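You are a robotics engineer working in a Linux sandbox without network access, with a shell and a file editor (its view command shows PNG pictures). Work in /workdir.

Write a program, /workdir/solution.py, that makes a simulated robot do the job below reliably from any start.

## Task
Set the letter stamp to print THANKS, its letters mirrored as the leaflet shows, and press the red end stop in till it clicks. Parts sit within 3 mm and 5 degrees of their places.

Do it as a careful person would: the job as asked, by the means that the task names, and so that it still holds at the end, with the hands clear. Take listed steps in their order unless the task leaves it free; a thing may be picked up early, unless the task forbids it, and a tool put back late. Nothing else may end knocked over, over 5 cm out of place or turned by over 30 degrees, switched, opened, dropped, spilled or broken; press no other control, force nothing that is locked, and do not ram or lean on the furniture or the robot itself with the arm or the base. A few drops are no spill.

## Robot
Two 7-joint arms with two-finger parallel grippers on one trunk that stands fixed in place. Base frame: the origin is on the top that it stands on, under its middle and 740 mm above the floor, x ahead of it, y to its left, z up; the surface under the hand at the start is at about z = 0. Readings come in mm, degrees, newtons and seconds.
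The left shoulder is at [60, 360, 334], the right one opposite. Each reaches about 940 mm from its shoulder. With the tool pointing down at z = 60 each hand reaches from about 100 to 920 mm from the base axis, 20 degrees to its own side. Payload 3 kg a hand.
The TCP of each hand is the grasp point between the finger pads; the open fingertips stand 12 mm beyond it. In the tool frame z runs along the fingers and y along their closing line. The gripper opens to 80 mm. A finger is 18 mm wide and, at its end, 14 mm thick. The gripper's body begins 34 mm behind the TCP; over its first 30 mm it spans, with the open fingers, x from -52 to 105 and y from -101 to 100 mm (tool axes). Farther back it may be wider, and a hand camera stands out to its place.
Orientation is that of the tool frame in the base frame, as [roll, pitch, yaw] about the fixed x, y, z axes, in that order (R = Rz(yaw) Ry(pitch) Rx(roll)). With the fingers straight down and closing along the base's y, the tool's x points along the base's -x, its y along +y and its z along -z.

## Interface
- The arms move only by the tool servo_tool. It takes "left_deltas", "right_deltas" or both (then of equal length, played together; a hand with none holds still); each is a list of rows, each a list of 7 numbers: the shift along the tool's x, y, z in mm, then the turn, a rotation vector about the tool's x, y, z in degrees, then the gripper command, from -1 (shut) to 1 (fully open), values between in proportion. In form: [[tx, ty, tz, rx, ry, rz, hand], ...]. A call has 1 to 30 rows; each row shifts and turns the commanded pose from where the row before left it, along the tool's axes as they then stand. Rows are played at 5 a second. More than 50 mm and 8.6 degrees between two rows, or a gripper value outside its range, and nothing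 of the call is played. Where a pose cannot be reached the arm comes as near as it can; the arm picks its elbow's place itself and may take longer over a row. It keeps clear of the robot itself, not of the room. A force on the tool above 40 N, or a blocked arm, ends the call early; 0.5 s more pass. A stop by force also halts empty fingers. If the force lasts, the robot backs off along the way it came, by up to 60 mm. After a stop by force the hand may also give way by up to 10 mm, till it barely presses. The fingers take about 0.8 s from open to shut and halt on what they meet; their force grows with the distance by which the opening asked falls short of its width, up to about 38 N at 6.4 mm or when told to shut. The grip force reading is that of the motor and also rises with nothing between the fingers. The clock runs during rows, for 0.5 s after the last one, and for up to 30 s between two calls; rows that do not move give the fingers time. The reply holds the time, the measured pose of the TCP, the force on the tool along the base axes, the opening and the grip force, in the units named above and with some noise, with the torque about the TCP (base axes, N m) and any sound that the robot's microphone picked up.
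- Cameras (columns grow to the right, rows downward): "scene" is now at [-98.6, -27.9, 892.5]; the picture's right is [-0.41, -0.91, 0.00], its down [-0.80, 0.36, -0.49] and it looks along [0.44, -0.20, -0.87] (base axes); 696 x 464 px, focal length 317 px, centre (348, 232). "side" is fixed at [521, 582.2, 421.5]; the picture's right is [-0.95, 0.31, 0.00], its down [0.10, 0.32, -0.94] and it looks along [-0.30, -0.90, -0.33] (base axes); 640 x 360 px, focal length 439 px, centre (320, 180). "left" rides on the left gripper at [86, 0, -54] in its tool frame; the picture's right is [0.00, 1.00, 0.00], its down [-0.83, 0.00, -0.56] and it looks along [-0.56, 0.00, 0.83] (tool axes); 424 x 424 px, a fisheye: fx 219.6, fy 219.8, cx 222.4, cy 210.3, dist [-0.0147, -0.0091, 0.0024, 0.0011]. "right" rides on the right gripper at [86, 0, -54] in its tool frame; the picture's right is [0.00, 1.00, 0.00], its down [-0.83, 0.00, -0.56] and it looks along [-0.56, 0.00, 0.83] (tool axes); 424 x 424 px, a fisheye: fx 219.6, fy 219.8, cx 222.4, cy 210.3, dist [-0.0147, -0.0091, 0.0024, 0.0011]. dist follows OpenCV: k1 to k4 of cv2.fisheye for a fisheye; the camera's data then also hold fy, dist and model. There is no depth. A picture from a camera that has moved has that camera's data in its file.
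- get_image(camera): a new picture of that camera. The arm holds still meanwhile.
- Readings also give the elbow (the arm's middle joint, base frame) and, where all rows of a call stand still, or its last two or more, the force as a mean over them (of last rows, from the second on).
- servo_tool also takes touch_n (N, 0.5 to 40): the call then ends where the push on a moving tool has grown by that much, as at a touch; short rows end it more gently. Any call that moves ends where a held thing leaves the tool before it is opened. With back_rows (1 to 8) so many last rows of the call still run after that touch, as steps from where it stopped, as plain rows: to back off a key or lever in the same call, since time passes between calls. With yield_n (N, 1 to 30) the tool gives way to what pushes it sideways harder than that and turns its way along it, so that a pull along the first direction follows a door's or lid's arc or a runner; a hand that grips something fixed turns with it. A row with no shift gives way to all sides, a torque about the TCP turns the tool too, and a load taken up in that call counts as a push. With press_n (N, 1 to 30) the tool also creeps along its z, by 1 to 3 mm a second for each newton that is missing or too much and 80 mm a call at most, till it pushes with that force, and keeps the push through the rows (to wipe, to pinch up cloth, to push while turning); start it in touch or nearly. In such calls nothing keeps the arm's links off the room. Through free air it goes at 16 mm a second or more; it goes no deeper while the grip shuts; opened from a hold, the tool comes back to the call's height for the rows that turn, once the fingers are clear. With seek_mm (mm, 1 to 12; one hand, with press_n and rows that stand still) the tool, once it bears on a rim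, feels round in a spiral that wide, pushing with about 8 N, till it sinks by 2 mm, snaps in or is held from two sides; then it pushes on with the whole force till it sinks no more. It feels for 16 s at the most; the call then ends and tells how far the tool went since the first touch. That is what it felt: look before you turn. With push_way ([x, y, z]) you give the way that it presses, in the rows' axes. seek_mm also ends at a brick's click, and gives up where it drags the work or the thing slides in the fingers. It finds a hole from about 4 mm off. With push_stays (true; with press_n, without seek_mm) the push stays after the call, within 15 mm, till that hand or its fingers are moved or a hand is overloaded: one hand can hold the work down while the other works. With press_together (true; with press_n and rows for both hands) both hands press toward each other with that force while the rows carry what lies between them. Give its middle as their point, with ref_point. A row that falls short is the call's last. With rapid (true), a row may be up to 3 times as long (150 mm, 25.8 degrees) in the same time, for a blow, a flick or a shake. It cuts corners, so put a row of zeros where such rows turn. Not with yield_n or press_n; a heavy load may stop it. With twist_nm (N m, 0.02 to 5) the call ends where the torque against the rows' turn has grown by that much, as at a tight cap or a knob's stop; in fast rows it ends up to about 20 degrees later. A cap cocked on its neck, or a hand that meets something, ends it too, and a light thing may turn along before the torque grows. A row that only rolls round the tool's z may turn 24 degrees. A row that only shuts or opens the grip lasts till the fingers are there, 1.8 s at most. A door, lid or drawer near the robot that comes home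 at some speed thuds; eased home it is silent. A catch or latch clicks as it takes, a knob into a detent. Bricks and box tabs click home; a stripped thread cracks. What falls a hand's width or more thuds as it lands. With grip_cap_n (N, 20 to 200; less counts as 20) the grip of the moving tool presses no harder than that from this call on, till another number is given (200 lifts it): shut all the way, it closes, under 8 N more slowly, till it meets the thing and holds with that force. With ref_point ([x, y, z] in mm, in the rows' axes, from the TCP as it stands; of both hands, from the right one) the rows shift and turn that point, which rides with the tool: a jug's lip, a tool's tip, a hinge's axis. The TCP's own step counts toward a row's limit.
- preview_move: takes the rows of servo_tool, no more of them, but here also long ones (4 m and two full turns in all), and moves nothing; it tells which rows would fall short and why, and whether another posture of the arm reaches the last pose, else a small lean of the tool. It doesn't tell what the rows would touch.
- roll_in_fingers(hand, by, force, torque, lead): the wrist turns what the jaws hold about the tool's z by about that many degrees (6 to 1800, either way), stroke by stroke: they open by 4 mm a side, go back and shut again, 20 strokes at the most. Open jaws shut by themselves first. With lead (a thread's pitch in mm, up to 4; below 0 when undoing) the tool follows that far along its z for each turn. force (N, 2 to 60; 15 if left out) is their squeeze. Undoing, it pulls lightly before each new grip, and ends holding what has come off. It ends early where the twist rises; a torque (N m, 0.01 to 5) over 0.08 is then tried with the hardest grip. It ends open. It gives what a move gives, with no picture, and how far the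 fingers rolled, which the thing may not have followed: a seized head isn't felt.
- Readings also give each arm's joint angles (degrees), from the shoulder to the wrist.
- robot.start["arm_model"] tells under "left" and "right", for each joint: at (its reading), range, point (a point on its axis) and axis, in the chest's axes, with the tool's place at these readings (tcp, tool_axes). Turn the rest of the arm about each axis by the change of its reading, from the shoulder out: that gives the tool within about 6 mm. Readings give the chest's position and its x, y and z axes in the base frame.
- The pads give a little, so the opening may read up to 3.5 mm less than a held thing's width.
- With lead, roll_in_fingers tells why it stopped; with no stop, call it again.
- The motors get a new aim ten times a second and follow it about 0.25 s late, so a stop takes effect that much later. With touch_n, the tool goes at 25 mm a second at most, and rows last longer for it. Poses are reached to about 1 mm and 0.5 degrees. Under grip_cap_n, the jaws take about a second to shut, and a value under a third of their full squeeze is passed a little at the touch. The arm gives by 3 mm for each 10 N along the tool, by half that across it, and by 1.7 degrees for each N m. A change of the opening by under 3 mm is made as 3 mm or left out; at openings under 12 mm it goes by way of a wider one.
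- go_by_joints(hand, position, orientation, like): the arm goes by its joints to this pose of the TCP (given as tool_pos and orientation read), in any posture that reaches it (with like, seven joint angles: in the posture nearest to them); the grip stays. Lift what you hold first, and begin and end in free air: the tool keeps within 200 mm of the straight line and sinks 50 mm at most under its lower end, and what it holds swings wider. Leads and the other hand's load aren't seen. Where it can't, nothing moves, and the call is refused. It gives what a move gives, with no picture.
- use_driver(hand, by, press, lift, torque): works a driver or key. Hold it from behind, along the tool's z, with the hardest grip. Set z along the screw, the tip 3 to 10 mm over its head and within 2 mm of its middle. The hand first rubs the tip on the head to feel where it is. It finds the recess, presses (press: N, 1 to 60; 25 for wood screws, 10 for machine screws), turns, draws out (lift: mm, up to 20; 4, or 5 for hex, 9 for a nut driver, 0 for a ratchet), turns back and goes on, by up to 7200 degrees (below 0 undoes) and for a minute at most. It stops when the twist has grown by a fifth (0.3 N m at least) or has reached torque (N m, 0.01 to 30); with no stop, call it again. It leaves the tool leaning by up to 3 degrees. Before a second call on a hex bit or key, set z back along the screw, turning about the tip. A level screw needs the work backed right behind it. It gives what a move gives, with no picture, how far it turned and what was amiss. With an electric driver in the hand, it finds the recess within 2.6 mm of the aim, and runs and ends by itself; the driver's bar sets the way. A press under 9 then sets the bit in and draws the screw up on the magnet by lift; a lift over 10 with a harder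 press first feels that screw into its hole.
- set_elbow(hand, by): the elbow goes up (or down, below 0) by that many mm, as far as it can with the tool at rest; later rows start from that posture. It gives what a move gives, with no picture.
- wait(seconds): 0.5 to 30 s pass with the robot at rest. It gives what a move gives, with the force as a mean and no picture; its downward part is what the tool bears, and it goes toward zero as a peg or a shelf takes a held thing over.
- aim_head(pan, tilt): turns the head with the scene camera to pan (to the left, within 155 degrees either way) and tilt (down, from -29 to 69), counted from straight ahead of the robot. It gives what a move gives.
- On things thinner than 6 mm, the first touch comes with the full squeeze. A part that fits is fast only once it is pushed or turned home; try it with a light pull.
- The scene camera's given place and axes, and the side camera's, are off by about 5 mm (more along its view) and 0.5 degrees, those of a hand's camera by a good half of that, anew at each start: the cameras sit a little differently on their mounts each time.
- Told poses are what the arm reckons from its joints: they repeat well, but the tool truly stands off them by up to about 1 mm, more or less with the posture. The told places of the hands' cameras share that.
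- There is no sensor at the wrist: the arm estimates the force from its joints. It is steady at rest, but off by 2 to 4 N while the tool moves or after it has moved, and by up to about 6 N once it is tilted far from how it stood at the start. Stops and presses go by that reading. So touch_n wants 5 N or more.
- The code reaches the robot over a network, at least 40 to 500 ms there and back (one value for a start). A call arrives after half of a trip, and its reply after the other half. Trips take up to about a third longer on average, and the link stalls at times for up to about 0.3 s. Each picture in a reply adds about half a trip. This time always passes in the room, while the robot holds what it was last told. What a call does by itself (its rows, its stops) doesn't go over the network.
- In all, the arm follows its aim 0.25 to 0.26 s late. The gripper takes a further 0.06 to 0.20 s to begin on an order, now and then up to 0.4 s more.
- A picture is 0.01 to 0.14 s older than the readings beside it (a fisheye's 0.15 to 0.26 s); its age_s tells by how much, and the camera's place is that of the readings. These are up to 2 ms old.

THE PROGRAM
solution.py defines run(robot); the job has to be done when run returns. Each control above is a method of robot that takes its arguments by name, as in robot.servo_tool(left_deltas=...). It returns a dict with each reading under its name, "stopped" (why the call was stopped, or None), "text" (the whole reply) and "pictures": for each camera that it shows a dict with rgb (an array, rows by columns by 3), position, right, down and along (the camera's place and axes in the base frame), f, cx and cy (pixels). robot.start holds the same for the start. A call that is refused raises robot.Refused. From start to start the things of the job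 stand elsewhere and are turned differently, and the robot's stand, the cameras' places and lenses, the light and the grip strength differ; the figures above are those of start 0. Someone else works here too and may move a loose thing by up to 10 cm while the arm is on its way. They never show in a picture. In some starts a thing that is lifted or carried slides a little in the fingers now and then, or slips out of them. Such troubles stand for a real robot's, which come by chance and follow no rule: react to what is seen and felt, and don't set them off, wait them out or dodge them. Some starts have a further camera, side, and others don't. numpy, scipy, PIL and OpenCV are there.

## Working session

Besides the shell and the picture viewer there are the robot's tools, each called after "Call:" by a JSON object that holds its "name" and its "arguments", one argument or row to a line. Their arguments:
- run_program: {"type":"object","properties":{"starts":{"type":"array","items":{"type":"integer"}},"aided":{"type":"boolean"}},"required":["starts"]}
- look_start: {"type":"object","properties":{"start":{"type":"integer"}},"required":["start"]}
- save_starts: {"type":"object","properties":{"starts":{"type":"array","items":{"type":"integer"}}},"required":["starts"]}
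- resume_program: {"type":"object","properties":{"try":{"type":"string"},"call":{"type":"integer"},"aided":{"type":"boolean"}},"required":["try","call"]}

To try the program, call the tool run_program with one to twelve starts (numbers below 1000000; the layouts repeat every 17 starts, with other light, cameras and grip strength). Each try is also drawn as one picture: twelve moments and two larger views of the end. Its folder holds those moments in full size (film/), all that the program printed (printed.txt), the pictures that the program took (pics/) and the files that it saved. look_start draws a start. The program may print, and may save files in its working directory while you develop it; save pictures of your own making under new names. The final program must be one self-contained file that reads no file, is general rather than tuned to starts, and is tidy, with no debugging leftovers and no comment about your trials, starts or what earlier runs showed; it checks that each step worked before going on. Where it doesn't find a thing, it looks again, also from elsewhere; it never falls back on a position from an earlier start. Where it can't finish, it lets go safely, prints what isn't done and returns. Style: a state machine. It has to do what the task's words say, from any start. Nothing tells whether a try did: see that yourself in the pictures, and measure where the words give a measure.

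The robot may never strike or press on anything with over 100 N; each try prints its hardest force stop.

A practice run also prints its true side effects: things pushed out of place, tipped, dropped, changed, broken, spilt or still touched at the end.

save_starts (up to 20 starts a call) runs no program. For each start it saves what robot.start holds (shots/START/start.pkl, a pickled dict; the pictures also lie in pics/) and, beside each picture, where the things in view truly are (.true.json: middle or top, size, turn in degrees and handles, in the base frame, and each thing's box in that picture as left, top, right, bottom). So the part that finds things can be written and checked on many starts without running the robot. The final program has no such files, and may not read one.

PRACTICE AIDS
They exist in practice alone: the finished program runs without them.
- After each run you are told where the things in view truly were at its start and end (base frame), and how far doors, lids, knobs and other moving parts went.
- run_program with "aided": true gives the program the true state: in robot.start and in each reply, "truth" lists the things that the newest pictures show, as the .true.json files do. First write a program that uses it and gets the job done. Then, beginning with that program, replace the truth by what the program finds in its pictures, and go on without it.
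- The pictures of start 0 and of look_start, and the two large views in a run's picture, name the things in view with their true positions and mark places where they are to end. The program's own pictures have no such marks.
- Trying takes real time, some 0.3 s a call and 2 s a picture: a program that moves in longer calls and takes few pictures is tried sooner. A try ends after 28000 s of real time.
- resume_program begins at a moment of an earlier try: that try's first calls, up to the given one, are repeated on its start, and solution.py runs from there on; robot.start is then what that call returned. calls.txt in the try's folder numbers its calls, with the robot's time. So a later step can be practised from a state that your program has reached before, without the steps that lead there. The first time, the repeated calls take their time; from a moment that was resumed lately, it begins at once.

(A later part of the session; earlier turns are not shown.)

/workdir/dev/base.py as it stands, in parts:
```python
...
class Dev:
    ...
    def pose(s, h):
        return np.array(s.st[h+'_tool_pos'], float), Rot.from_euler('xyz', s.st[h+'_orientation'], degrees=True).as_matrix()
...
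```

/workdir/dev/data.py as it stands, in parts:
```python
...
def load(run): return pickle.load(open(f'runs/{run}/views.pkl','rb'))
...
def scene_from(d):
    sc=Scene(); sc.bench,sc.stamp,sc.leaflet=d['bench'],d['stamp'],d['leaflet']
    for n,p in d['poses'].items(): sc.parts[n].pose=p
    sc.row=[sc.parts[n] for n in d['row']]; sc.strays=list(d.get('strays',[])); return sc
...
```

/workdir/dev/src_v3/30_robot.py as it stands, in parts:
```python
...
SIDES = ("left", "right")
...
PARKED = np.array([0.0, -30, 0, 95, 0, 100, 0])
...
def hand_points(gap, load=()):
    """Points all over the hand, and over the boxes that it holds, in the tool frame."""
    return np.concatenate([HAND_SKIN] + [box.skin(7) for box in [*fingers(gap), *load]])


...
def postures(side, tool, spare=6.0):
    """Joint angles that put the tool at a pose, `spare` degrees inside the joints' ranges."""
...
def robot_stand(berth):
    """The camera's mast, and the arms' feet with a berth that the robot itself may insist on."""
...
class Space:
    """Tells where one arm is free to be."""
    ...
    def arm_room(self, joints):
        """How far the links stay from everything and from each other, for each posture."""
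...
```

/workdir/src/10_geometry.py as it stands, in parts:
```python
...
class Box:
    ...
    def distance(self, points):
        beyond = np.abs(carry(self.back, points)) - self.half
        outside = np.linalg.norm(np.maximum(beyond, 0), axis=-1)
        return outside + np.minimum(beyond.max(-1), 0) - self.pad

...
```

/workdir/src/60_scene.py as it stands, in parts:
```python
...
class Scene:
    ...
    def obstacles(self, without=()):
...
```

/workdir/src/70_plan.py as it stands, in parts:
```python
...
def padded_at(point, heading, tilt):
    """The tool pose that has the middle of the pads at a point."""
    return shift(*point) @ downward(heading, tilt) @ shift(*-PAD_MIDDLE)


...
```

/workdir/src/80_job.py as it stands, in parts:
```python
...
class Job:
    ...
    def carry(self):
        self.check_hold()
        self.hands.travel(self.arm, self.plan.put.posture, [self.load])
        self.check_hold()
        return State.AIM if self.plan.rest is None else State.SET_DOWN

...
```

View /workdir/v/a.png

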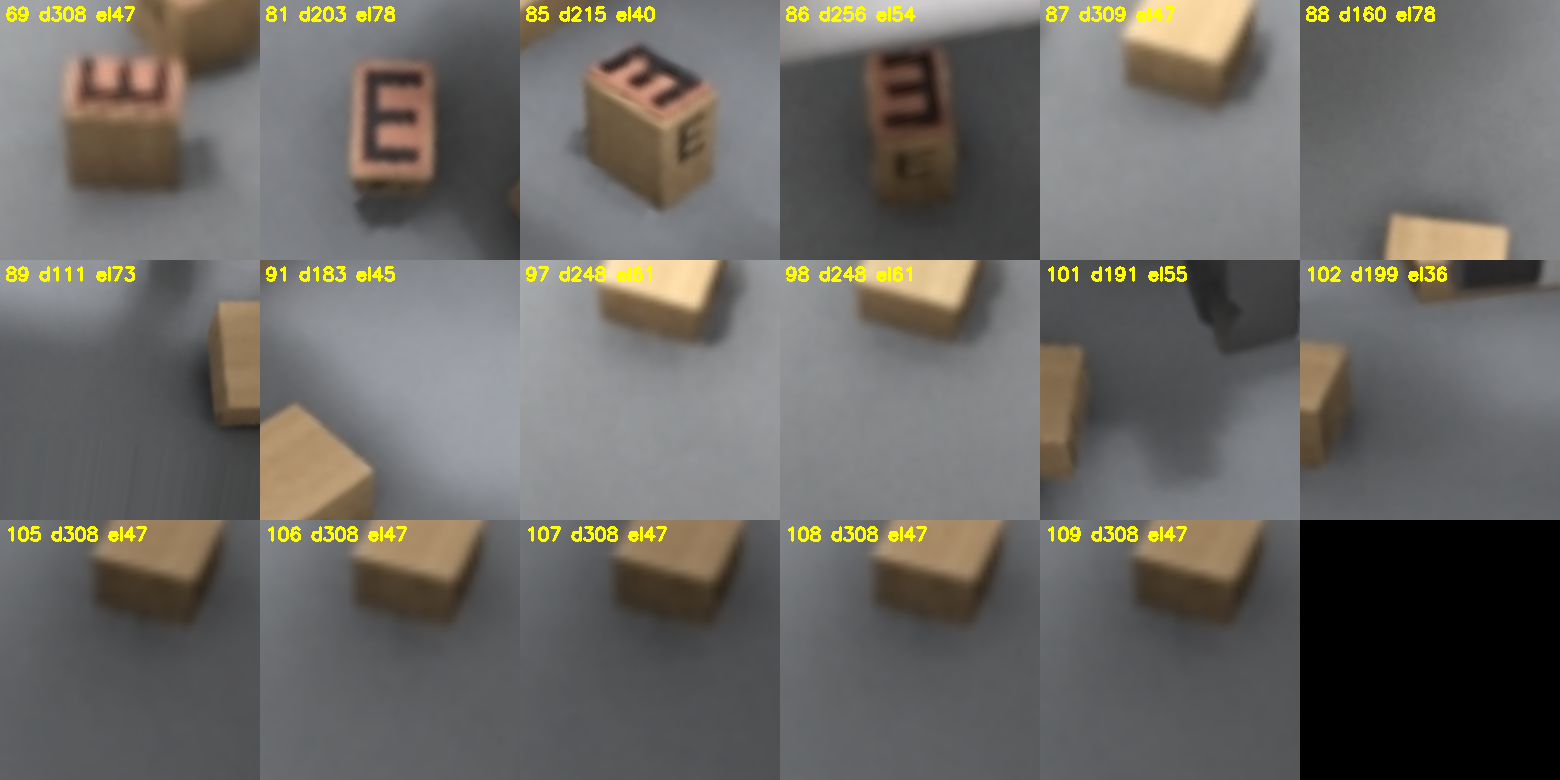

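```bash
cd /workdir && grep -v "refine\|known" runs/011_start302/trace.txt | grep -m1 -A42 "plan N" | cut -c1-190; grep -n "out of reach\|reach" runs/011_start302/calls.txt | head -3
```

```text
  plan N left stage tilt 0 [ 244.3 -328.4   12. ] 78 up [0. 0. 1.] -> [224.7 -93.8  25. ] 0
APPROACH cpu29
   #109 t184 r [ 484.8 -328.9  401.4] rel[ 55.9 159.4 401.4] h-148 t11 gap37.5 F[-1.  -0.2 -0.3] q[30, -22, -16, 130, -24, 78, -12]  
   #110 t186 r [ 425.  -360.1  709.5] rel[ 86.9  99.6 709.5] h180 t-15 gap37.5 F[-1.5  0.7 -0.8] q[0, -30, 0, 95, 0, 100, 0]  
   #111 t186 l [424.9 360.  709.1] rel[-633.1  101.2  709.1] h-180 t-15 gap37.5 F[0.5 0.6 1. ] q[0, -30, 0, 95, 0, 100, 0]  
   #112 t188 l [574.7 124.5 494. ] rel[-397.3  250.4  494. ] h176 t-6 gap37.5 F[-0.3  0.5  0.5] q[11, 4, 22, 91, -23, 92, 31]  
   #113 t190 l [ 489.7 -143.6  257.7] rel[-129.4  164.8  257.7] h165 t-7 gap37.5 F[-0.9  0.4  2.2] q[20, 38, 47, 86, -46, 83, 62]  
   #114 t192 l [ 244.1 -328.9  125.3] rel[ 55.3 -81.3 125.3] h168 t-0 gap37.5 F[-0.4  0.7  0.7] q[30, 69, 68, 82, -65, 72, 92]  
   #115 t193 l [ 244.2 -328.8  125.3] rel[ 55.2 -81.2 125.3] h168 t-0 gap37.5 F[-0.4  0.7  0.7] q[30, 69, 68, 82, -65, 72, 92]  
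   look 16 (call 116)
GRIP cpu30
   #117 t195 l [ 244.7 -329.   104.5] rel[ 55.4 -80.7 104.5] h167 t0 gap37.5 F[-0.4  0.2  1.3] q[31, 71, 66, 82, -66, 71, 92]  
  SETBACK the left arm was stopped: its aim is out of reach
RECOVER cpu30
   #118 t196 l [ 247.8 -330.8  125.3] rel[ 57.2 -77.6 125.3] h167 t0 gap37.5 F[ 0.3  1.3 -1. ] q[31, 69, 67, 81, -65, 72, 90]  
CHOOSE cpu30
  plan N right stage tilt 0 [ 247.1 -330.6   12. ] 77 up [0. 0. 1.] -> [224.7 -93.8  25. ] 0
APPROACH cpu42
   #119 t211 l [ 496.5 -144.7  272.5] rel[-128.3  171.6  272.5] h166 t-8 gap37.5 F[-1.5  0.   0.2] q[22, 35, 42, 86, -41, 80, 60]  
   #120 t213 l [574.8 125.4 506.4] rel[-398.2  250.6  506.4] h176 t-7 gap37.5 F[-0.1 -0.8  1.3] q[9, 3, 24, 90, -22, 91, 30]  
   #121 t215 l [425.5 359.5 709. ] rel[-632.6  101.8  709. ] h180 t-15 gap37.5 F[0.1 0.3 1. ] q[0, -30, 0, 95, 0, 100, 0]  
   #122 t216 r [ 425.3 -360.1  708.7] rel[ 87.   99.9 708.7] h180 t-15 gap37.5 F[-0.4  0.6  0.1] q[0, -30, 0, 95, 0, 100, 0]  
   #123 t221 r [ 550.7 -108.   562.9] rel[-164.8  225.9  562.9] h-155 t-37 gap37.5 F[-1.1 -1.5  0.1] q[-8, -20, 24, 116, 43, 58, -30]  
   #124 t223 r [554.6 -90.9 341.2] rel[-181.9  229.8  341.2] h-172 t-45 gap37.5 F[-1.3  0.  -0.2] q[-12, -10, 44, 137, 85, 15, -61]  
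   #125 t225 r [ 337.9 -262.3  156.2] rel[-11.1  12.7 156.2] h-170 t-19 gap37.5 F[-0.3 -0.2  0.5] q[-15, -1, 63, 159, 126, -27, -90]  
   REFUSED go_by_joints it found no way there; nothing moved
   #127 t231 r [ 245.9 -291.8   65.4] rel[ 18.2 -79.4  65.4] h168 t-2 gap37.5 F[-1.2  0.3 -0.1] q[-20, 6, 56, 168, 136, -6, -90]  
   REFUSED go_by_joints it found no way there; nothing moved
   #129 t238 r [ 249.2 -296.2   66.9] rel[ 22.6 -76.1  66.9] h169 t-3 gap37.5 F[-1.2  0.4  0.8] q[-21, 6, 56, 168, 135, -7, -90]  
   REFUSED go_by_joints it found no way there; nothing moved
   #131 t245 r [ 249.2 -296.2   66.9] rel[ 22.6 -76.1  66.9] h169 t-3 gap37.5 F[-1.2  0.5  0.9] q[-21, 6, 56, 168, 135, -7, -90]  
   REFUSED go_by_joints it found no way there; nothing moved
   #133 t252 r [ 249.2 -296.2   66.9] rel[ 22.6 -76.1  66.9] h169 t-3 gap37.5 F[-1.4  0.5  0.9] q[-21, 6, 56, 168, 135, -7, -90]  
  SETBACK the right arm has no free way
RECOVER cpu46
CHOOSE cpu46
  SETBACK no grip reaches the letter N
RECOVER cpu56
CHOOSE cpu56
SEARCH cpu56
   #134 t270 r [ 261.5 -159.7  106.6] rel[-113.8  -63.4  106.6] h-178 t-17 gap37.5 F[-0.8 -1.  -0.5] q[-6, -14, 72, 168, 132, 7, -68]  
   #135 t271 r [173.7 -49.2 129.6] rel[-224.6 -151.   129.6] h-161 t-23 gap37.5 F[-1.4 -0.9  0.6] q[10, -32, 85, 168, 132, 20, -50]  
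   #136 t274 r [279.5 -42.4 152.2] rel[-231.1  -45.2  152.2] h-142 t-23 gap37.5 F[-0.7  0.2  0.6] q[-12, -29, 91, 164, 56, 8, -10]  
```

```bash
cd /workdir && grep -v "refine\|known" runs/011_start307/trace.txt | grep -m1 -A400 "plan end stop.*slot" | sed -n 1,62p | cut -c1-175
```

```text
  plan end stop left slot tilt -10 [ 123.4 -146.3    8. ] 151 up [-1.  0.  0.] -> [ 275.4 -147.3   83.7] 80
APPROACH cpu26
   #204 t342 l [ 239.  -121.3  189.1] rel[-102.5  -36.3  189.1] h114 t16 gap37.2 F[-0.8  0.5 -0.3] q[25, 24, 54, 118, -36, 73, 30]  
   #205 t344 l [ 185.6 -128.   124.7] rel[-96.1 -89.7 124.7] h149 t-11 gap37.2 F[ 0.7  1.3 -0.2] q[28, 21, 49, 134, -48, 41, 84]  
   #206 t346 l [ 116.3 -142.3  115.7] rel[ -82.1 -159.1  115.7] h151 t-10 gap37.2 F[0.2 0.  0.9] q[32, 22, 49, 136, -51, 32, 94]  
   #207 t346 l [ 116.8 -142.3  115.7] rel[ -82.1 -158.6  115.7] h151 t-10 gap37.2 F[ 0.1 -0.2  0.8] q[32, 22, 50, 136, -51, 32, 94]  
   look 29 (call 208)
GRIP cpu27
   #209 t349 l [ 116.1 -141.6   60.2] rel[ -82.8 -159.2   60.2] h151 t-10 gap37.2 F[0.2 0.1 0.8] q[40, 30, 40, 134, -62, 30, 103]  
   #210 t351 l [ 115.7 -141.1   15.3] rel[ -83.3 -159.6   15.3] h151 t-10 gap37.2 F[ 1.3 -0.9  0.8] q[44, 37, 35, 130, -71, 28, 109]  
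   #211 t353 l [ 115.7 -141.    15.3] rel[ -83.4 -159.6   15.3] h151 t-10 gap25.2 F[ 1.4 -0.9  0.9] q[44, 37, 35, 130, -71, 28, 109]  
   #212 t355 l [ 115.3 -141.3  115.3] rel[ -83.1 -160.   115.3] h151 t-10 gap25.2 F[ 0.2  0.4 -1.4] q[33, 22, 49, 137, -50, 32, 94]  
CARRY cpu27
   #213 t358 l [123.6 -91.2  91.5] rel[-133.1 -151.5   91.5] h180 t30 gap25.2 F[-0.2 -3.6 -1. ] q[23, 26, 50, 138, 12, 38, 60]  
   #214 t360 l [ 139.6 -120.4  116.3] rel[-103.9 -135.7  116.3] h-146 t66 gap25.2 F[-0.2 -5.   0. ] q[15, 30, 49, 139, 76, 45, 25]  
   #215 t363 l [ 275.7 -146.7  128.2] rel[-77.    0.3 128.2] h-89 t80 gap25.2 F[ 1.4 -1.9 -0.3] q[6, 34, 48, 140, 139, 52, -9]  
AIM cpu27
   #216 t364 l [ 275.4 -147.   128.4] rel[-76.7   0.  128.4] h-90 t80 gap25.2 F[ 1.4 -1.6 -0.2] q[6, 34, 48, 140, 139, 52, -9]  
   look 30 (call 217)
  hold change end stop [-0.6 -0.5  0.3][ 0.  -0.4  0. ]
  holder [ 276.4 -223.9    0.2] -89.74 share 0.98
LOWER cpu27
   #218 t366 l [ 276.4 -145.7  119.8] rel[-78.2   0.4 119.8] h-91 t80 gap25.2 F[ 1.9 -2.2  0.1] q[7, 35, 47, 140, 139, 52, -10]  
   #219 t368 l [ 276.5 -145.6   97.6] rel[-78.3   0.5  97.6] h-91 t80 gap25.2 F[ 1.8 -2.5  0.5] q[9, 39, 44, 138, 138, 54, -12]  
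   #220 t369 l [ 276.1 -147.9   97.6] rel[-76.    0.1  97.6] h-91 t80 gap25.2 F[ 2.4 -2.6  0.1] q[9, 39, 44, 138, 138, 53, -12]  
   #221 t371 l [ 276.2 -147.7   94.5] rel[-76.2   0.2  94.5] h-92 t80 gap25.2 F[ 0.8 -0.5  0.9] q[9, 40, 44, 137, 138, 54, -12]  STOP stopped in row 6 (left hand): the force o
   #222 t372 l [ 276.4 -145.4  129.2] rel[-78.5   0.4 129.2] h-89 t80 gap25.2 F[ 1.8 -1.7 -1. ] q[6, 33, 48, 140, 139, 52, -8]  
AIM cpu27
   #223 t373 l [ 276.5 -145.7  129.4] rel[-78.2   0.5 129.4] h-89 t80 gap25.2 F[ 1.8 -1.7 -0.9] q[6, 33, 48, 140, 139, 52, -8]  
   look 31 (call 224)
  hold change end stop [-0.1 -0.1  0.3][-0.  -0.4  0. ]
  holder [ 276.2 -224.     0.2] -89.86 share 0.96
LOWER cpu27
   #225 t375 l [ 276.2 -146.2  120.1] rel[-77.8   0.2 120.1] h-91 t79 gap25.2 F[ 2.5 -1.2  0.4] q[7, 35, 47, 139, 139, 52, -9]  
   #226 t377 l [ 277.  -146.    97.5] rel[-78.    1.   97.5] h-91 t79 gap25.2 F[ 2.1 -2.  -0.2] q[9, 39, 44, 138, 138, 53, -12]  
   #227 t378 l [ 276.9 -147.3   97.6] rel[-76.7   0.9  97.6] h-91 t79 gap25.2 F[ 1.9 -1.3 -0.5] q[9, 39, 44, 138, 138, 53, -12]  
   #228 t381 l [ 276.  -146.7   93.3] rel[-77.3  -0.   93.3] h-91 t79 gap25.2 F[0.5 0.7 2.5] q[9, 40, 43, 137, 138, 53, -12]  STOP stopped in row 7 (left hand): the force on t
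   #229 t382 l [ 276.9 -146.3  128.7] rel[-77.7   0.9 128.7] h-91 t79 gap25.2 F[ 1.6 -1.  -0.6] q[7, 33, 47, 140, 139, 52, -8]  
AIM cpu27
   #230 t383 l [ 276.8 -146.4  128.6] rel[-77.6   0.8 128.6] h-91 t79 gap25.2 F[ 1.6 -1.2 -0.9] q[7, 33, 47, 140, 139, 52, -8]  
   look 32 (call 231)
  hold change end stop [-0.1 -0.1  0.3][-0.  -0.3  0. ]
  holder [ 276.1 -223.9    0.2] -89.81 share 0.89
LOWER cpu27
   #232 t385 l [ 275.8 -145.9  119.9] rel[-78.   -0.  119.9] h-91 t79 gap25.2 F[ 1.4 -1.7  0. ] q[8, 34, 46, 139, 139, 52, -9]  
   #233 t387 l [ 276.2 -146.2   97.3] rel[-77.7   0.4  97.3] h-91 t79 gap25.2 F[ 0.7 -1.5 -0.1] q[9, 39, 44, 138, 138, 53, -12]  
   #234 t388 l [ 276.4 -149.    97.2] rel[-74.9   0.6  97.2] h-91 t79 gap25.2 F[ 0.8  1.2 -0.1] q[10, 39, 44, 137, 138, 53, -12]  
   #235 t390 l [ 275.9 -149.    95. ] rel[-74.9   0.1  95. ] h-91 t80 gap25.2 F[0.  0.1 0.5] q[10, 40, 43, 137, 138, 53, -12]  STOP stopped in row 6 (left hand): the force on 
   #236 t392 l [ 275.6 -145.7  128.4] rel[-78.2  -0.2 128.4] h-90 t79 gap25.2 F[ 1.2 -2.3 -1.5] q[7, 33, 47, 140, 140, 51, -8]  
  SETBACK the end stop does not go into the slot
RECOVER cpu27
CARRY cpu28
   #237 t395 l [ 219.4 -121.8  170.6] rel[-102.3  -56.3  170.6] h173 t27 gap25.2 F[ 1.  -2.7 -0.4] q[26, 10, 39, 139, 52, 35, 20]  
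   #238 t398 l [ 149.4 -156.5  115.4] rel[ -67.8 -126.5  115.4] h120 t-10 gap25.2 F[ 1.2  0.4 -0.5] q[49, 18, 28, 137, -34, 20, 46]  
SET_DOWN cpu28
   #239 t400 l [ 150.2 -157.2   45.6] rel[ -67.1 -125.7   45.6] h120 t-10 gap25.2 F[0.6 0.5 0.3] q[58, 29, 17, 133, -47, 14, 58]  
   #240 t403 l [ 150.2 -157.3   15.3] rel[ -67.  -125.7   15.3] h120 t-10 gap25.2 F[ 2.  -0.5  2.3] q[62, 33, 12, 131, -52, 11, 62]  
   #241 t404 l [ 150.2 -157.3   15.1] rel[ -67.  -125.7   15.1] h120 t-10 gap37.2 F[ 1.6 -1.   0.5] q[62, 33, 12, 131, -52, 11, 62]  
   #242 t407 l [ 150.  -156.8  114.4] rel[ -67.5 -125.9  114.4] h120 t-10 gap37.2 F[ 0.8 -0.1 -0.2] q[49, 18, 28, 137, -34, 20, 46]  
   #243 t408 l [ 149.9 -156.8  114.3] rel[ -67.5 -126.   114.3] h120 t-10 gap37.2 F[ 0.8 -0.3 -0.2] q[49, 18, 28, 137, -34, 20, 46]  
   look 33 (call 244)
CHOOSE cpu28
```

```bash
cd /workdir && sed -n 218,224p runs/011_start307/calls.txt | cut -c1-260; for k in 207 300 301 314 315 316 307; do echo == $k; grep -v "refine\|known" runs/011_start$k/trace.txt | grep -A8 "hold change end" | grep "hold ch\|holder\|#" | cut -c1-105 | awk 'NR<=6 || ("'$k'"==301 && NR<30)'; done
```

```text
218 365.6 s servo_tool
219 367.6 s servo_tool
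220 369.0 s servo_tool
221 370.9 s servo_tool
222 372.4 s servo_tool
223 373.3 s servo_tool
224 373.6 s get_image
== 207
  hold change end stop [ 0.7 -0.2 -1.1][ 0.3  1.  -0. ]
  holder [ 325.8 -172.9   -0.1] -89.96 share 0.91
   #238 t370 l [326.3 -92.7 120.4] rel[-80.2   0.6 120.4] h-89 t73 gap25.5 F[-2.9  0.6  1.1] q[32, 20, 16
   #239 t371 l [325.9 -92.7  98. ] rel[-80.2   0.2  98. ] h-89 t73 gap25.5 F[0.3 1.1 0.4] q[32, 24, 15, 1
   #240 t373 l [326.4 -95.1  98.3] rel[-77.8   0.7  98.3] h-89 t73 gap25.5 F[-3.8  1.7  2.1] q[32, 24, 16
   #241 t375 l [325.7 -94.6  91.9] rel[-78.3  -0.   91.9] h-89 t74 gap25.5 F[-3.2  3.4 14.3] q[32, 26, 15
== 300
  hold change end stop [ 0.4 -0.3  0.3][ 0.3 -0.6  0.1]
  holder [ 326.  -172.1    0. ] -89.95 share 0.93
   #241 t376 l [326.8 -93.  119.8] rel[-79.1   0.9 119.8] h-89 t80 gap25.2 F[ 1.6  0.8 -2.8] q[0, 32, 44,
   #242 t377 l [326.1 -93.4  97.4] rel[-78.7   0.2  97.4] h-88 t80 gap25.2 F[ 0.9 -0.7 -4.4] q[2, 36, 41,
   #243 t379 l [326.3 -95.8  97.3] rel[-76.3   0.4  97.3] h-89 t80 gap25.2 F[ 1.1  0.6 -3.9] q[2, 36, 41,
   #244 t381 l [325.9 -95.5  91.7] rel[-76.6  -0.   91.7] h-89 t80 gap25.2 F[ 0.7  1.9 -2.1] q[2, 37, 41,
== 301
  hold change end stop [-1.5 -0.4  1.4][ 0.1 -0.8  0. ]
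  holder [ 325.7 -171.8   -0. ] -89.95 share 0.95
   #206 t317 l [325.8 -95.1 118.2] rel[-76.7   0.1 118.2] h-88 t79 gap25.2 F[-1.6  1.3  1.1] q[2, 31, 42,
   #207 t319 l [326.8 -94.4  96.9] rel[-77.4   1.1  96.9] h-86 t79 gap25.2 F[-2.1  1.   2.1] q[3, 35, 40,
   #208 t320 l [326.4 -95.9  96.5] rel[-75.9   0.7  96.5] h-86 t79 gap25.2 F[-2.1  1.4  1.2] q[3, 35, 40,
   #209 t322 l [326.3 -96.1  92.8] rel[-75.7   0.6  92.8] h-87 t79 gap25.2 F[-2.2  2.1  1.9] q[4, 36, 40,
   #210 t323 l [326.7 -94.5 127.6] rel[-77.3   1.  127.6] h-87 t79 gap25.2 F[-2.2  1.3 -0.3] q[1, 29, 43,
  hold change end stop [-0.1 -0.2  0.6][-0.  -0.2 -0. ]
  holder [ 325.7 -171.9    0. ] -89.95 share 0.92
   #213 t326 l [326.4 -93.9 117. ] rel[-78.    0.8 117. ] h-87 t79 gap25.2 F[-2.5  0.7  1. ] q[2, 31, 42,
   #214 t328 l [328.  -94.5  96.3] rel[-77.4   2.4  96.3] h-87 t79 gap25.2 F[-2.5  0.4  2.3] q[4, 35, 40,
   #215 t329 l [327.9 -95.5  96.3] rel[-76.4   2.3  96.3] h-87 t79 gap25.2 F[-1.9  0.7  1.9] q[4, 35, 40,
   #216 t331 l [326.3 -96.2  92.7] rel[-75.7   0.7  92.7] h-87 t79 gap25.2 F[-4.7  0.4  2. ] q[4, 36, 40,
   #217 t332 l [327.5 -94.9 126.7] rel[-77.    1.9 126.7] h-87 t79 gap25.2 F[-2.1  1.3 -0.5] q[2, 29, 43,
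  hold change end stop [-0.1 -0.   0.2][-0.  -0.1 -0. ]
  holder [ 325.7 -171.9   -0. ] -90.00 share 0.90
   #220 t334 l [326.5 -94.6 117.7] rel[-77.3   0.8 117.7] h-87 t79 gap25.2 F[-1.7  0.8  1.7] q[2, 31, 42,
   #221 t336 l [326.8 -94.6  95.4] rel[-77.3   1.1  95.4] h-87 t79 gap25.2 F[-1.4  0.1  0.6] q[4, 35, 40,
   #222 t338 l [326.8 -97.9  95. ] rel[-74.    1.1  95. ] h-87 t79 gap25.2 F[-2.7  1.5  0.5] q[4, 36, 40,
   #223 t339 l [326.7 -97.9  94.2] rel[-74.    1.   94.2] h-87 t79 gap25.2 F[-2.1  1.9  0.5] q[4, 36, 40,
   #224 t341 l [326.5 -94.7 126.6] rel[-77.2   0.8 126.6] h-87 t79 gap25.2 F[-2.3  1.4  0.4] q[2, 29, 43,
  hold change end stop [ 0.3  0.  -1.8][ 0.   0.5 -0. ]
  holder [ 325.7 -172.    -0. ] -89.92 share 0.94
   #248 t380 l [325.9 -92.5 121. ] rel[-79.5   0.3 121. ] h-88 t80 gap25.2 F[-2.4  0.7  1.5] q[38, 22, 8,
   #249 t382 l [326.1 -92.4  99. ] rel[-79.6   0.5  99. ] h-89 t80 gap25.2 F[-2.5  0.5  1.9] q[38, 26, 8,
   #250 t383 l [325.4 -94.6  98.9] rel[-77.4  -0.2  98.9] h-89 t80 gap25.2 F[-2.3  0.7  0.8] q[38, 27, 8,
   #251 t386 l [325.3 -94.5  86.7] rel[-77.5  -0.3  86.7] h-88 t80 gap25.2 F[-1.6  1.2  2.4] q[38, 29, 8,
   #252 t387 l [325.3 -94.4  86.8] rel[-77.6  -0.3  86.8] h-88 t80 gap37.2 F[-1.7  1.1  2.6] q[38, 29, 8,
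   #253 t388 l [325.4 -92.3 130.4] rel[-79.7  -0.2 130.4] h-88 t80 gap37.2 F[-3.   1.2 -0.5] q[37, 21, 9,
== 314
  hold change end stop [ 0.9  0.1 -0.6][-0.   0.4 -0.1]
  holder [ 325.3 -172.3    0. ] -89.65 share 0.97
   #229 t350 r [324.6 -91.9 121. ] rel[-80.4  -0.2 121. ] h-91 t80 gap25.2 F[-3.  -0.7 -1.3] q[59, 37, 4,
   #230 t351 r [324.6 -91.7  97.7] rel[-80.6  -0.2  97.7] h-91 t80 gap25.2 F[-1.7  1.4 -2.3] q[59, 41, 3,
   #231 t353 r [325.  -94.1  97.8] rel[-78.2   0.2  97.8] h-91 t80 gap25.2 F[-2.   1.8 -3.4] q[58, 40, 3,
   #232 t355 r [324.9 -95.1  91.9] rel[-77.2   0.1  91.9] h-91 t81 gap25.2 F[-2.2  0.7 -2. ] q[58, 42, 3,
== 315
  hold change end stop [ 0.9  0.2 -0.7][-0.1  0.4 -0.2]
  holder [ 325.7 -171.7    0.2] -89.73 share 0.91
   #218 t375 r [325.2 -91.4 120.9] rel[-80.3  -0.1 120.9] h-90 t73 gap25.4 F[-1.7  0.9 -4.4] q[56, 33, 6,
   #219 t377 r [324.9 -91.5  97.6] rel[-80.2  -0.4  97.6] h-90 t73 gap25.4 F[-1.4  2.3 -4.2] q[56, 36, 6,
   #220 t378 r [325.1 -93.4  97.7] rel[-78.3  -0.2  97.7] h-90 t73 gap25.4 F[-2.4  2.3 -5.3] q[56, 36, 6,
   #221 t381 r [325.2 -94.1  88.6] rel[-77.6  -0.1  88.6] h-90 t73 gap25.4 F[-1.8  3.2 -4.1] q[56, 37, 5,
== 316
  hold change end stop [ 0.3 -0.4 -1.1][0.2 0.6 0. ]
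  holder [ 325.9 -472.7    0.2] -89.66 share 0.91
   #683 t1289 l [ 325.2 -392.8  121. ] rel[-79.9  -0.2 121. ] h-88 t81 gap25.2 F[-0.6  1.4 -0.1] q[44, 56
   #684 t1291 l [ 326.2 -393.    98.6] rel[-79.7   0.8  98.6] h-89 t81 gap25.2 F[-2.5  1.8  0.9] q[44, 59
   #685 t1292 l [ 325.9 -395.3   98.2] rel[-77.4   0.5  98.2] h-89 t81 gap25.2 F[-1.9  2.1  0.4] q[44, 59
   #686 t1295 l [ 325.8 -395.    86.8] rel[-77.7   0.4  86.8] h-89 t81 gap25.2 F[0.  1.2 1.2] q[45, 60, 2
== 307
  hold change end stop [-0.6 -0.5  0.3][ 0.  -0.4  0. ]
  holder [ 276.4 -223.9    0.2] -89.74 share 0.98
   #218 t366 l [ 276.4 -145.7  119.8] rel[-78.2   0.4 119.8] h-91 t80 gap25.2 F[ 1.9 -2.2  0.1] q[7, 35, 
   #219 t368 l [ 276.5 -145.6   97.6] rel[-78.3   0.5  97.6] h-91 t80 gap25.2 F[ 1.8 -2.5  0.5] q[9, 39, 
   #220 t369 l [ 276.1 -147.9   97.6] rel[-76.    0.1  97.6] h-91 t80 gap25.2 F[ 2.4 -2.6  0.1] q[9, 39, 
   #221 t371 l [ 276.2 -147.7   94.5] rel[-76.2   0.2  94.5] h-92 t80 gap25.2 F[ 0.8 -0.5  0.9] q[9, 40, 
```

```bash
cd /workdir && cat > solution.py <<'E'
import numpy as np
from scipy.spatial.transform import Rotation
def run(robot):
    s=robot.start
    def show(tag,r):
        print(tag,r['left_tool_pos'],r['left_orientation'],r['left_ft_force'],r['left_finger_gap'],r.get('heard'),r['stopped'],'t',r['time'])
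    show('start',s)
    R=Rotation.from_euler('xyz',s['left_orientation'],True).as_matrix()
    down=(R.T@[0,0,-1.]).tolist()
    r=robot.servo_tool(left_deltas=[[0,0,0,0,0,0,-1]]*5,press_n=10,seek_mm=2,push_way=down); show('seek',r); print(r['text'][:600])
    for c in ('left','side','scene'):
        try: r=robot.get_image(camera=c); print([(t['name'],t['centre'],t.get('tilt'),t['yaw']) for t in r['truth'] if 'stop' in t['name'] or 'holder' in t['name'] or ' s ' in t['name']])
        except Exception as e: print(c,e)
    r=robot.servo_tool(left_deltas=[[0,0,0,0,0,0,-0.07]]); show('open',r)
    r=robot.get_image(camera='left'); print([(t['name'],t['centre'],t.get('tilt'),t['yaw']) for t in r['truth'] if 'stop' in t['name'] or 'holder' in t['name'] or ' s ' in t['name']])
E
```

```text
(no output)
```

Call:
{"name": "resume_program", "arguments": {
  "try": "011_start307",
  "call": 220,
  "aided": true
}}

```text
start 307: the program ran to its end; ended at 376 s after 6 calls; force stops 0; side effects: none; picture: runs/012_start307/film.png
truly, at the start (base frame, mm): letter t block middle [228.0, -47.0, 15.0], turned -57.0 degrees; letter h block middle [364.0, -178.0, 15.0], turned 53.0 degrees; letter a block middle [393.0, -290.0, 15.0], turned 151.0 degrees; letter n block middle [151.0, -219.0, 15.0], turned 151.0 degrees; letter k block middle [288.0, -384.0, 15.0], turned 23.0 degrees; letter s block middle [129.0, -26.0, 15.0], turned 39.0 degrees; end stop middle [128.0, -147.0, 8.0], turned -29.0 degrees; stamp leaflet middle [537.0, -108.0, 133.0], turned -91.0 degrees; stamp holder middle [275.0, -222.0, 41.0], turned -90.0 degrees; letter r block middle [215.0, -427.0, 15.0], turned -86.0 degrees; letter e block middle [285.0, -12.0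, 15.0], turned -96.0 degrees
truly, at the end (base frame, mm): letter t block middle [276.0, -290.0, 79.0], turned -90.0 degrees; letter h block middle [276.0, -268.0, 79.0], turned 90.0 degrees; letter a block middle [276.0, -243.0, 79.0], turned -90.0 degrees; letter n block middle [275.0, -217.0, 79.0], turned -90.0 degrees; letter k block middle [276.0, -193.0, 79.0], turned -90.0 degrees; letter s block middle [276.0, -173.0, 79.0], turned -90.0 degrees; end stop middle [276.0, -153.0, 72.0], turned 90.0 degrees; stamp holder middle [276.0, -222.0, 41.0], turned -90.0 degrees; letter e block middle [285.0, -12.0, 15.0], turned -96.0 degrees; stamp leaflet middle [537.0, -108.0, 133.0], turned -91.0 degrees; letter r block middle [215.0, -427.0, 15.0], turned -86.0 degrees; beige diamond middle [285.0, 163.0, 8.0], turned -83.0 degrees; black diamond middle [210.0, 163.0, 17.0], turned -88.0 degrees; gold diamond middle [360.0, 163.0, 13.0], turned -96.0 degrees; gold diamond middle [285.0, 248.0, 13.0], turned -101.0 degrees; black diamond middle [210.0, 248.0, 17.0], turned -97.0 degrees
start [276.0, -147.9, 97.7] [-178.5, -79.7, -91.2] [2.4, -2.6, 0.1] 25.2 None None t 369.0
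seek [276.2, -146.5, 86.2] [178.8, -79.6, -88.9] [2.3, -2.0, 1.0] 25.2 None stopped in row 5 (left hand): it sank and bears again, or is held from two sides; the commanded pose is now the measured one t 373.5
time: 373.5
left_tool_pos: [276.2, -146.5, 86.2]
left_orientation: [178.8, -79.6, -88.9]
left_ft_force: [2.3, -2.0, 1.0]
left_mean force: [1.2, -0.27, 5.6]
left_moment: [0.04, 0.05, -0.26]
left_finger_gap: 25.2
left_grip_force: 45.1
left_joint angles: [9.5, 41.1, 42.8, 136.8, 136.8, 53.6, -12.3]
left_elbow: [300.8, 262.9, 532.0]
right_tool_pos: [425.2, -360.4, 709.2]
right_orientation: [-179.9, 15.1, 180.0]
right_ft_force: [-0.9, 0.5, 1.5]
right_mean force: [-0.87, 0.57, 1.3]
right_moment: [-0.02, 0.07, -0.01]
right_finger_gap: 37.2
right_grip_force: 0.1
right_joint angles: [-0.3, -30.0, 0.2, 
[('letter s block', [276.0, -173.0, 79.0], 0, -90.0), ('end stop', [276.0, -154.0, 72.0], 1, 90.0), ('stamp holder', [276.0, -222.0, 41.0], 0, -90.0)]
[('letter s block', [276.0, -173.0, 79.0], 0, -90.0), ('end stop', [276.0, -154.0, 72.0], 1, 90.0), ('stamp holder', [276.0, -222.0, 41.0], 0, -90.0)]
[('letter s block', [276.0, -173.0, 79.0], 0, -90.0), ('end stop', [276.0, -154.0, 72.0], 1, 90.0), ('stamp holder', [276.0, -222.0, 41.0], 0, -90.0)]
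open [276.2, -146.4, 86.1] [178.7, -79.6, -88.9] [2.2, -2.3, -0.7] 37.2 None None t 375.9
[('letter s block', [276.0, -173.0, 79.0], 0, -90.0), ('end stop', [276.0, -153.0, 72.0], 0, 90.0), ('stamp holder', [276.0, -222.0, 41.0], 0, -90.0)]
```

```bash
cd /workdir; cat dev/t13.py; cat dev/t11.py; grep -n "preview" -r dev/*.py | head -3
```

```text
exec(open('dev/t11.py').read().split("if __name__")[0])
k=int(sys.argv[1]); n=sys.argv[2]
sc=scene_of(k); H=fake(sc)
for m in WORD:
    if m==n: break
    sc.parts[m].pose=sc.stamp@sc.parts[m].place(); sc.row.append(sc.parts[m])
p=sc.parts[n]; print(fmt(p.pose))
P=Planner(H,p)
for grip,t0,t1 in shifting_grips(p,p.pose):
    tool=p.pose@grip.hold
    sp=P.spaces['left']
    pts=hand_points(grip.width+6)
    rooms=[b.distance(carry(tool,pts)).min() for b in sp.all_boxes]
    i=int(np.argmin(rooms))
    if rooms[i]>-15: print(round(heading_of(tool)),t0,round(grip.width),'room',round(rooms[i],1),'box',i-len(sp.boxes),sp.all_boxes[i].pose[:3,3],[ (s,P.spaces[s].posture([tool],PARKED) is not None,P.station(s,p.pose,grip,PARKED) is not None) for s in SIDES])
exec(open('dev/data.py').read())
import json,time,types
def truth(k):
    T={}
    for f in glob.glob(f'shots/{k}/pics/*.true.json'): T.update({t['name']:t for t in json.load(open(f))['things']})
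    if k==10: T['stamp holder']={'centre':[325,-472,41]}
    return T
def scene_of(k):
    T=truth(k); sc=Scene(); sc.bench=sc.stamp=level(*T['stamp holder']['centre'][:2],-90)
    lf=T['stamp leaflet']; sc.leaflet=level(*lf['centre'][:2],lf['yaw'])@shift(0,-96)
    for n,t in T.items():
        if 'block' in n: sc.parts[n[7].upper()].pose=level(*t['centre'][:2],t['yaw'],12)
        if 'stop' in n: sc.parts[STOP].pose=level(*t['centre'][:2],t['yaw'],8)@shift(-5)@turn('y',-90)
    return sc
def fake(sc):
    arms={s:types.SimpleNamespace(joints=PARKED,side=s,shuns=lambda t:False) for s in SIDES}
    return types.SimpleNamespace(scene=sc,arms=arms,working=arms['left'])
if __name__=='__main__':
  for k in map(int,sys.argv[1:]):
    sc=scene_of(k); H=fake(sc); arms=H.arms; active='left'; line=f'{k}:'; t0=time.time()
    for n in [*WORD,STOP]:
        p=sc.parts[n]
        if p.pose is None: line+=f' {n[0]}?'; continue
        for step in range(4):
            pl=plan_for(H,p)
            if pl is None: line+=f' {n[0]}:NONE'; break
            line+=f' {pl.part.name[0]}:{pl.side[0]}{tilt_of(pl.pick.tool):.0f}'+('*' if pl.rest is not None else '')+('n' if pl.pick.opening<pl.grip.width+10 else '')+('^' if abs(pl.pick.hover[2,3]-pl.pick.tool[2,3]-100)>1 else '')
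            arms[active].joints=PARKED; active=pl.side; arms[active].joints=pl.put.posture; H.working=arms[active]
            if pl.rest is None: break
            pl.part.pose=pl.rest
        p.pose=sc.stamp@p.place(); sc.row.append(p)
    print(line,f'{time.time()-t0:.0f}s',flush=True)
dev/e1.py:6:        print(robot.preview_move(left_deltas=[[100,0,100,0,0,0,1],[0,0,0,0,0,170,1],[0,0,0,0,0,170,1]]))
```

```bash
cd /workdir && cat > dev/t29.py <<'E'
exec(open('dev/data.py').read())
V=load('011_start302'); d=V[16]; sc=scene_from(d); part=sc.parts['N']; pose=part.pose
for side in SIDES:
  print(side)
  for tilt in (-18,0,10,20,30):
    row=[]
    for h in (122,137,152,167,182,197,212,-58,-43,-28,-13,2,17,32):
        tool=padded_at((*pose[:2,3],21),h,tilt); out=''
        sp=Space(side,sc.obstacles(without=(part,)),PARKED); pts=hand_points(42)
        P=carry(tool,pts)
        env=min(b.distance(P).min() for b in sp.boxes); st=min(b.distance(P).min() for b in robot_stand(0))
        J=postures(side,tool); ar=sp.arm_room(J).max() if len(J) else -99
        row.append(f'{h}:{env:.0f}/{st:.0f}/{ar:.0f}')
    print(tilt,' '.join(row))
E
python3 dev/t29.py
```

```text
left
-18 122:-20/-7/-20 137:-13/-4/-22 152:3/14/-14 167:15/-7/-30 182:9/-21/-40 197:0/-21/-40 212:-7/-7/-75 -58:-20/13/6 -43:-19/32/20 -28:-18/56/16 -13:-15/66/14 2:-14/69/14 17:-17/69/15 32:-21/66/17
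0 122:-18/1/-1 137:-18/14/11 152:-9/29/27 167:3/8/38 182:5/-2/36 197:1/-2/14 212:-5/7/-18 -58:-18/1/-1 -43:-18/14/11 -28:-9/36/27 -13:-8/50/38 2:-12/51/36 17:-13/52/38 32:-14/50/36
10 122:-22/7/14 137:-21/24/28 152:-14/38/28 167:-6/23/27 182:-4/18/27 197:-6/18/27 212:-6/23/18 -58:-19/-4/-13 -43:-15/4/-8 -28:-3/25/4 -13:-8/40/-1 2:-8/40/-5 17:-8/40/-5 32:-8/40/-1
20 122:-20/14/3 137:-20/34/17 152:-19/48/13 167:-13/39/11 182:-13/36/11 197:-13/36/12 212:-13/39/13 -58:-20/-8/-21 -43:-13/-6/-25 -28:4/10/-18 -13:5/27/-37 2:5/26/-48 17:-0/26/-49 32:-7/27/-38
30 122:-22/19/-99 137:-22/41/-99 152:-22/60/-99 167:-22/54/-2 182:-21/54/-3 197:-22/54/-2 212:-18/54/-2 -58:-18/-10/-23 -43:-11/-18/-37 -28:6/-8/-38 -13:12/12/-64 2:8/15/-88 17:-1/15/-88 32:-8/13/-65
right
-18 122:-20/-7/-20 137:-13/-4/-22 152:3/14/-99 167:15/-7/-99 182:9/-21/-99 197:0/-21/-99 212:-7/-7/-99 -58:-20/13/23 -43:-19/32/20 -28:-18/56/16 -13:-15/66/14 2:-14/69/14 17:-17/69/15 32:-21/66/17
0 122:-18/1/-1 137:-18/14/11 152:-9/29/27 167:3/8/41 182:5/-2/41 197:1/-2/41 212:-5/7/41 -58:-18/1/-1 -43:-18/14/11 -28:-9/36/27 -13:-8/50/41 2:-12/51/41 17:-13/52/41 32:-14/50/41
10 122:-22/7/14 137:-21/24/28 152:-14/38/28 167:-6/23/27 182:-4/18/27 197:-6/18/27 212:-6/23/29 -58:-19/-4/-13 -43:-15/4/-8 -28:-3/25/4 -13:-8/40/-99 2:-8/40/-99 17:-8/40/-99 32:-8/40/-10
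20 122:-20/14/21 137:-20/34/17 152:-19/48/13 167:-13/39/11 182:-13/36/11 197:-13/36/12 212:-13/39/13 -58:-20/-8/-21 -43:-13/-6/-25 -28:4/10/-99 -13:5/27/-99 2:5/26/-99 17:-0/26/-99 32:-7/27/-99
30 122:-22/19/-4 137:-22/41/7 152:-22/60/-0 167:-22/54/-2 182:-21/54/-3 197:-22/54/-2 212:-18/54/-2 -58:-18/-10/-23 -43:-11/-18/-37 -28:6/-8/-99 -13:12/12/-99 2:8/15/-99 17:-1/15/-99 32:-8/13/-99
```

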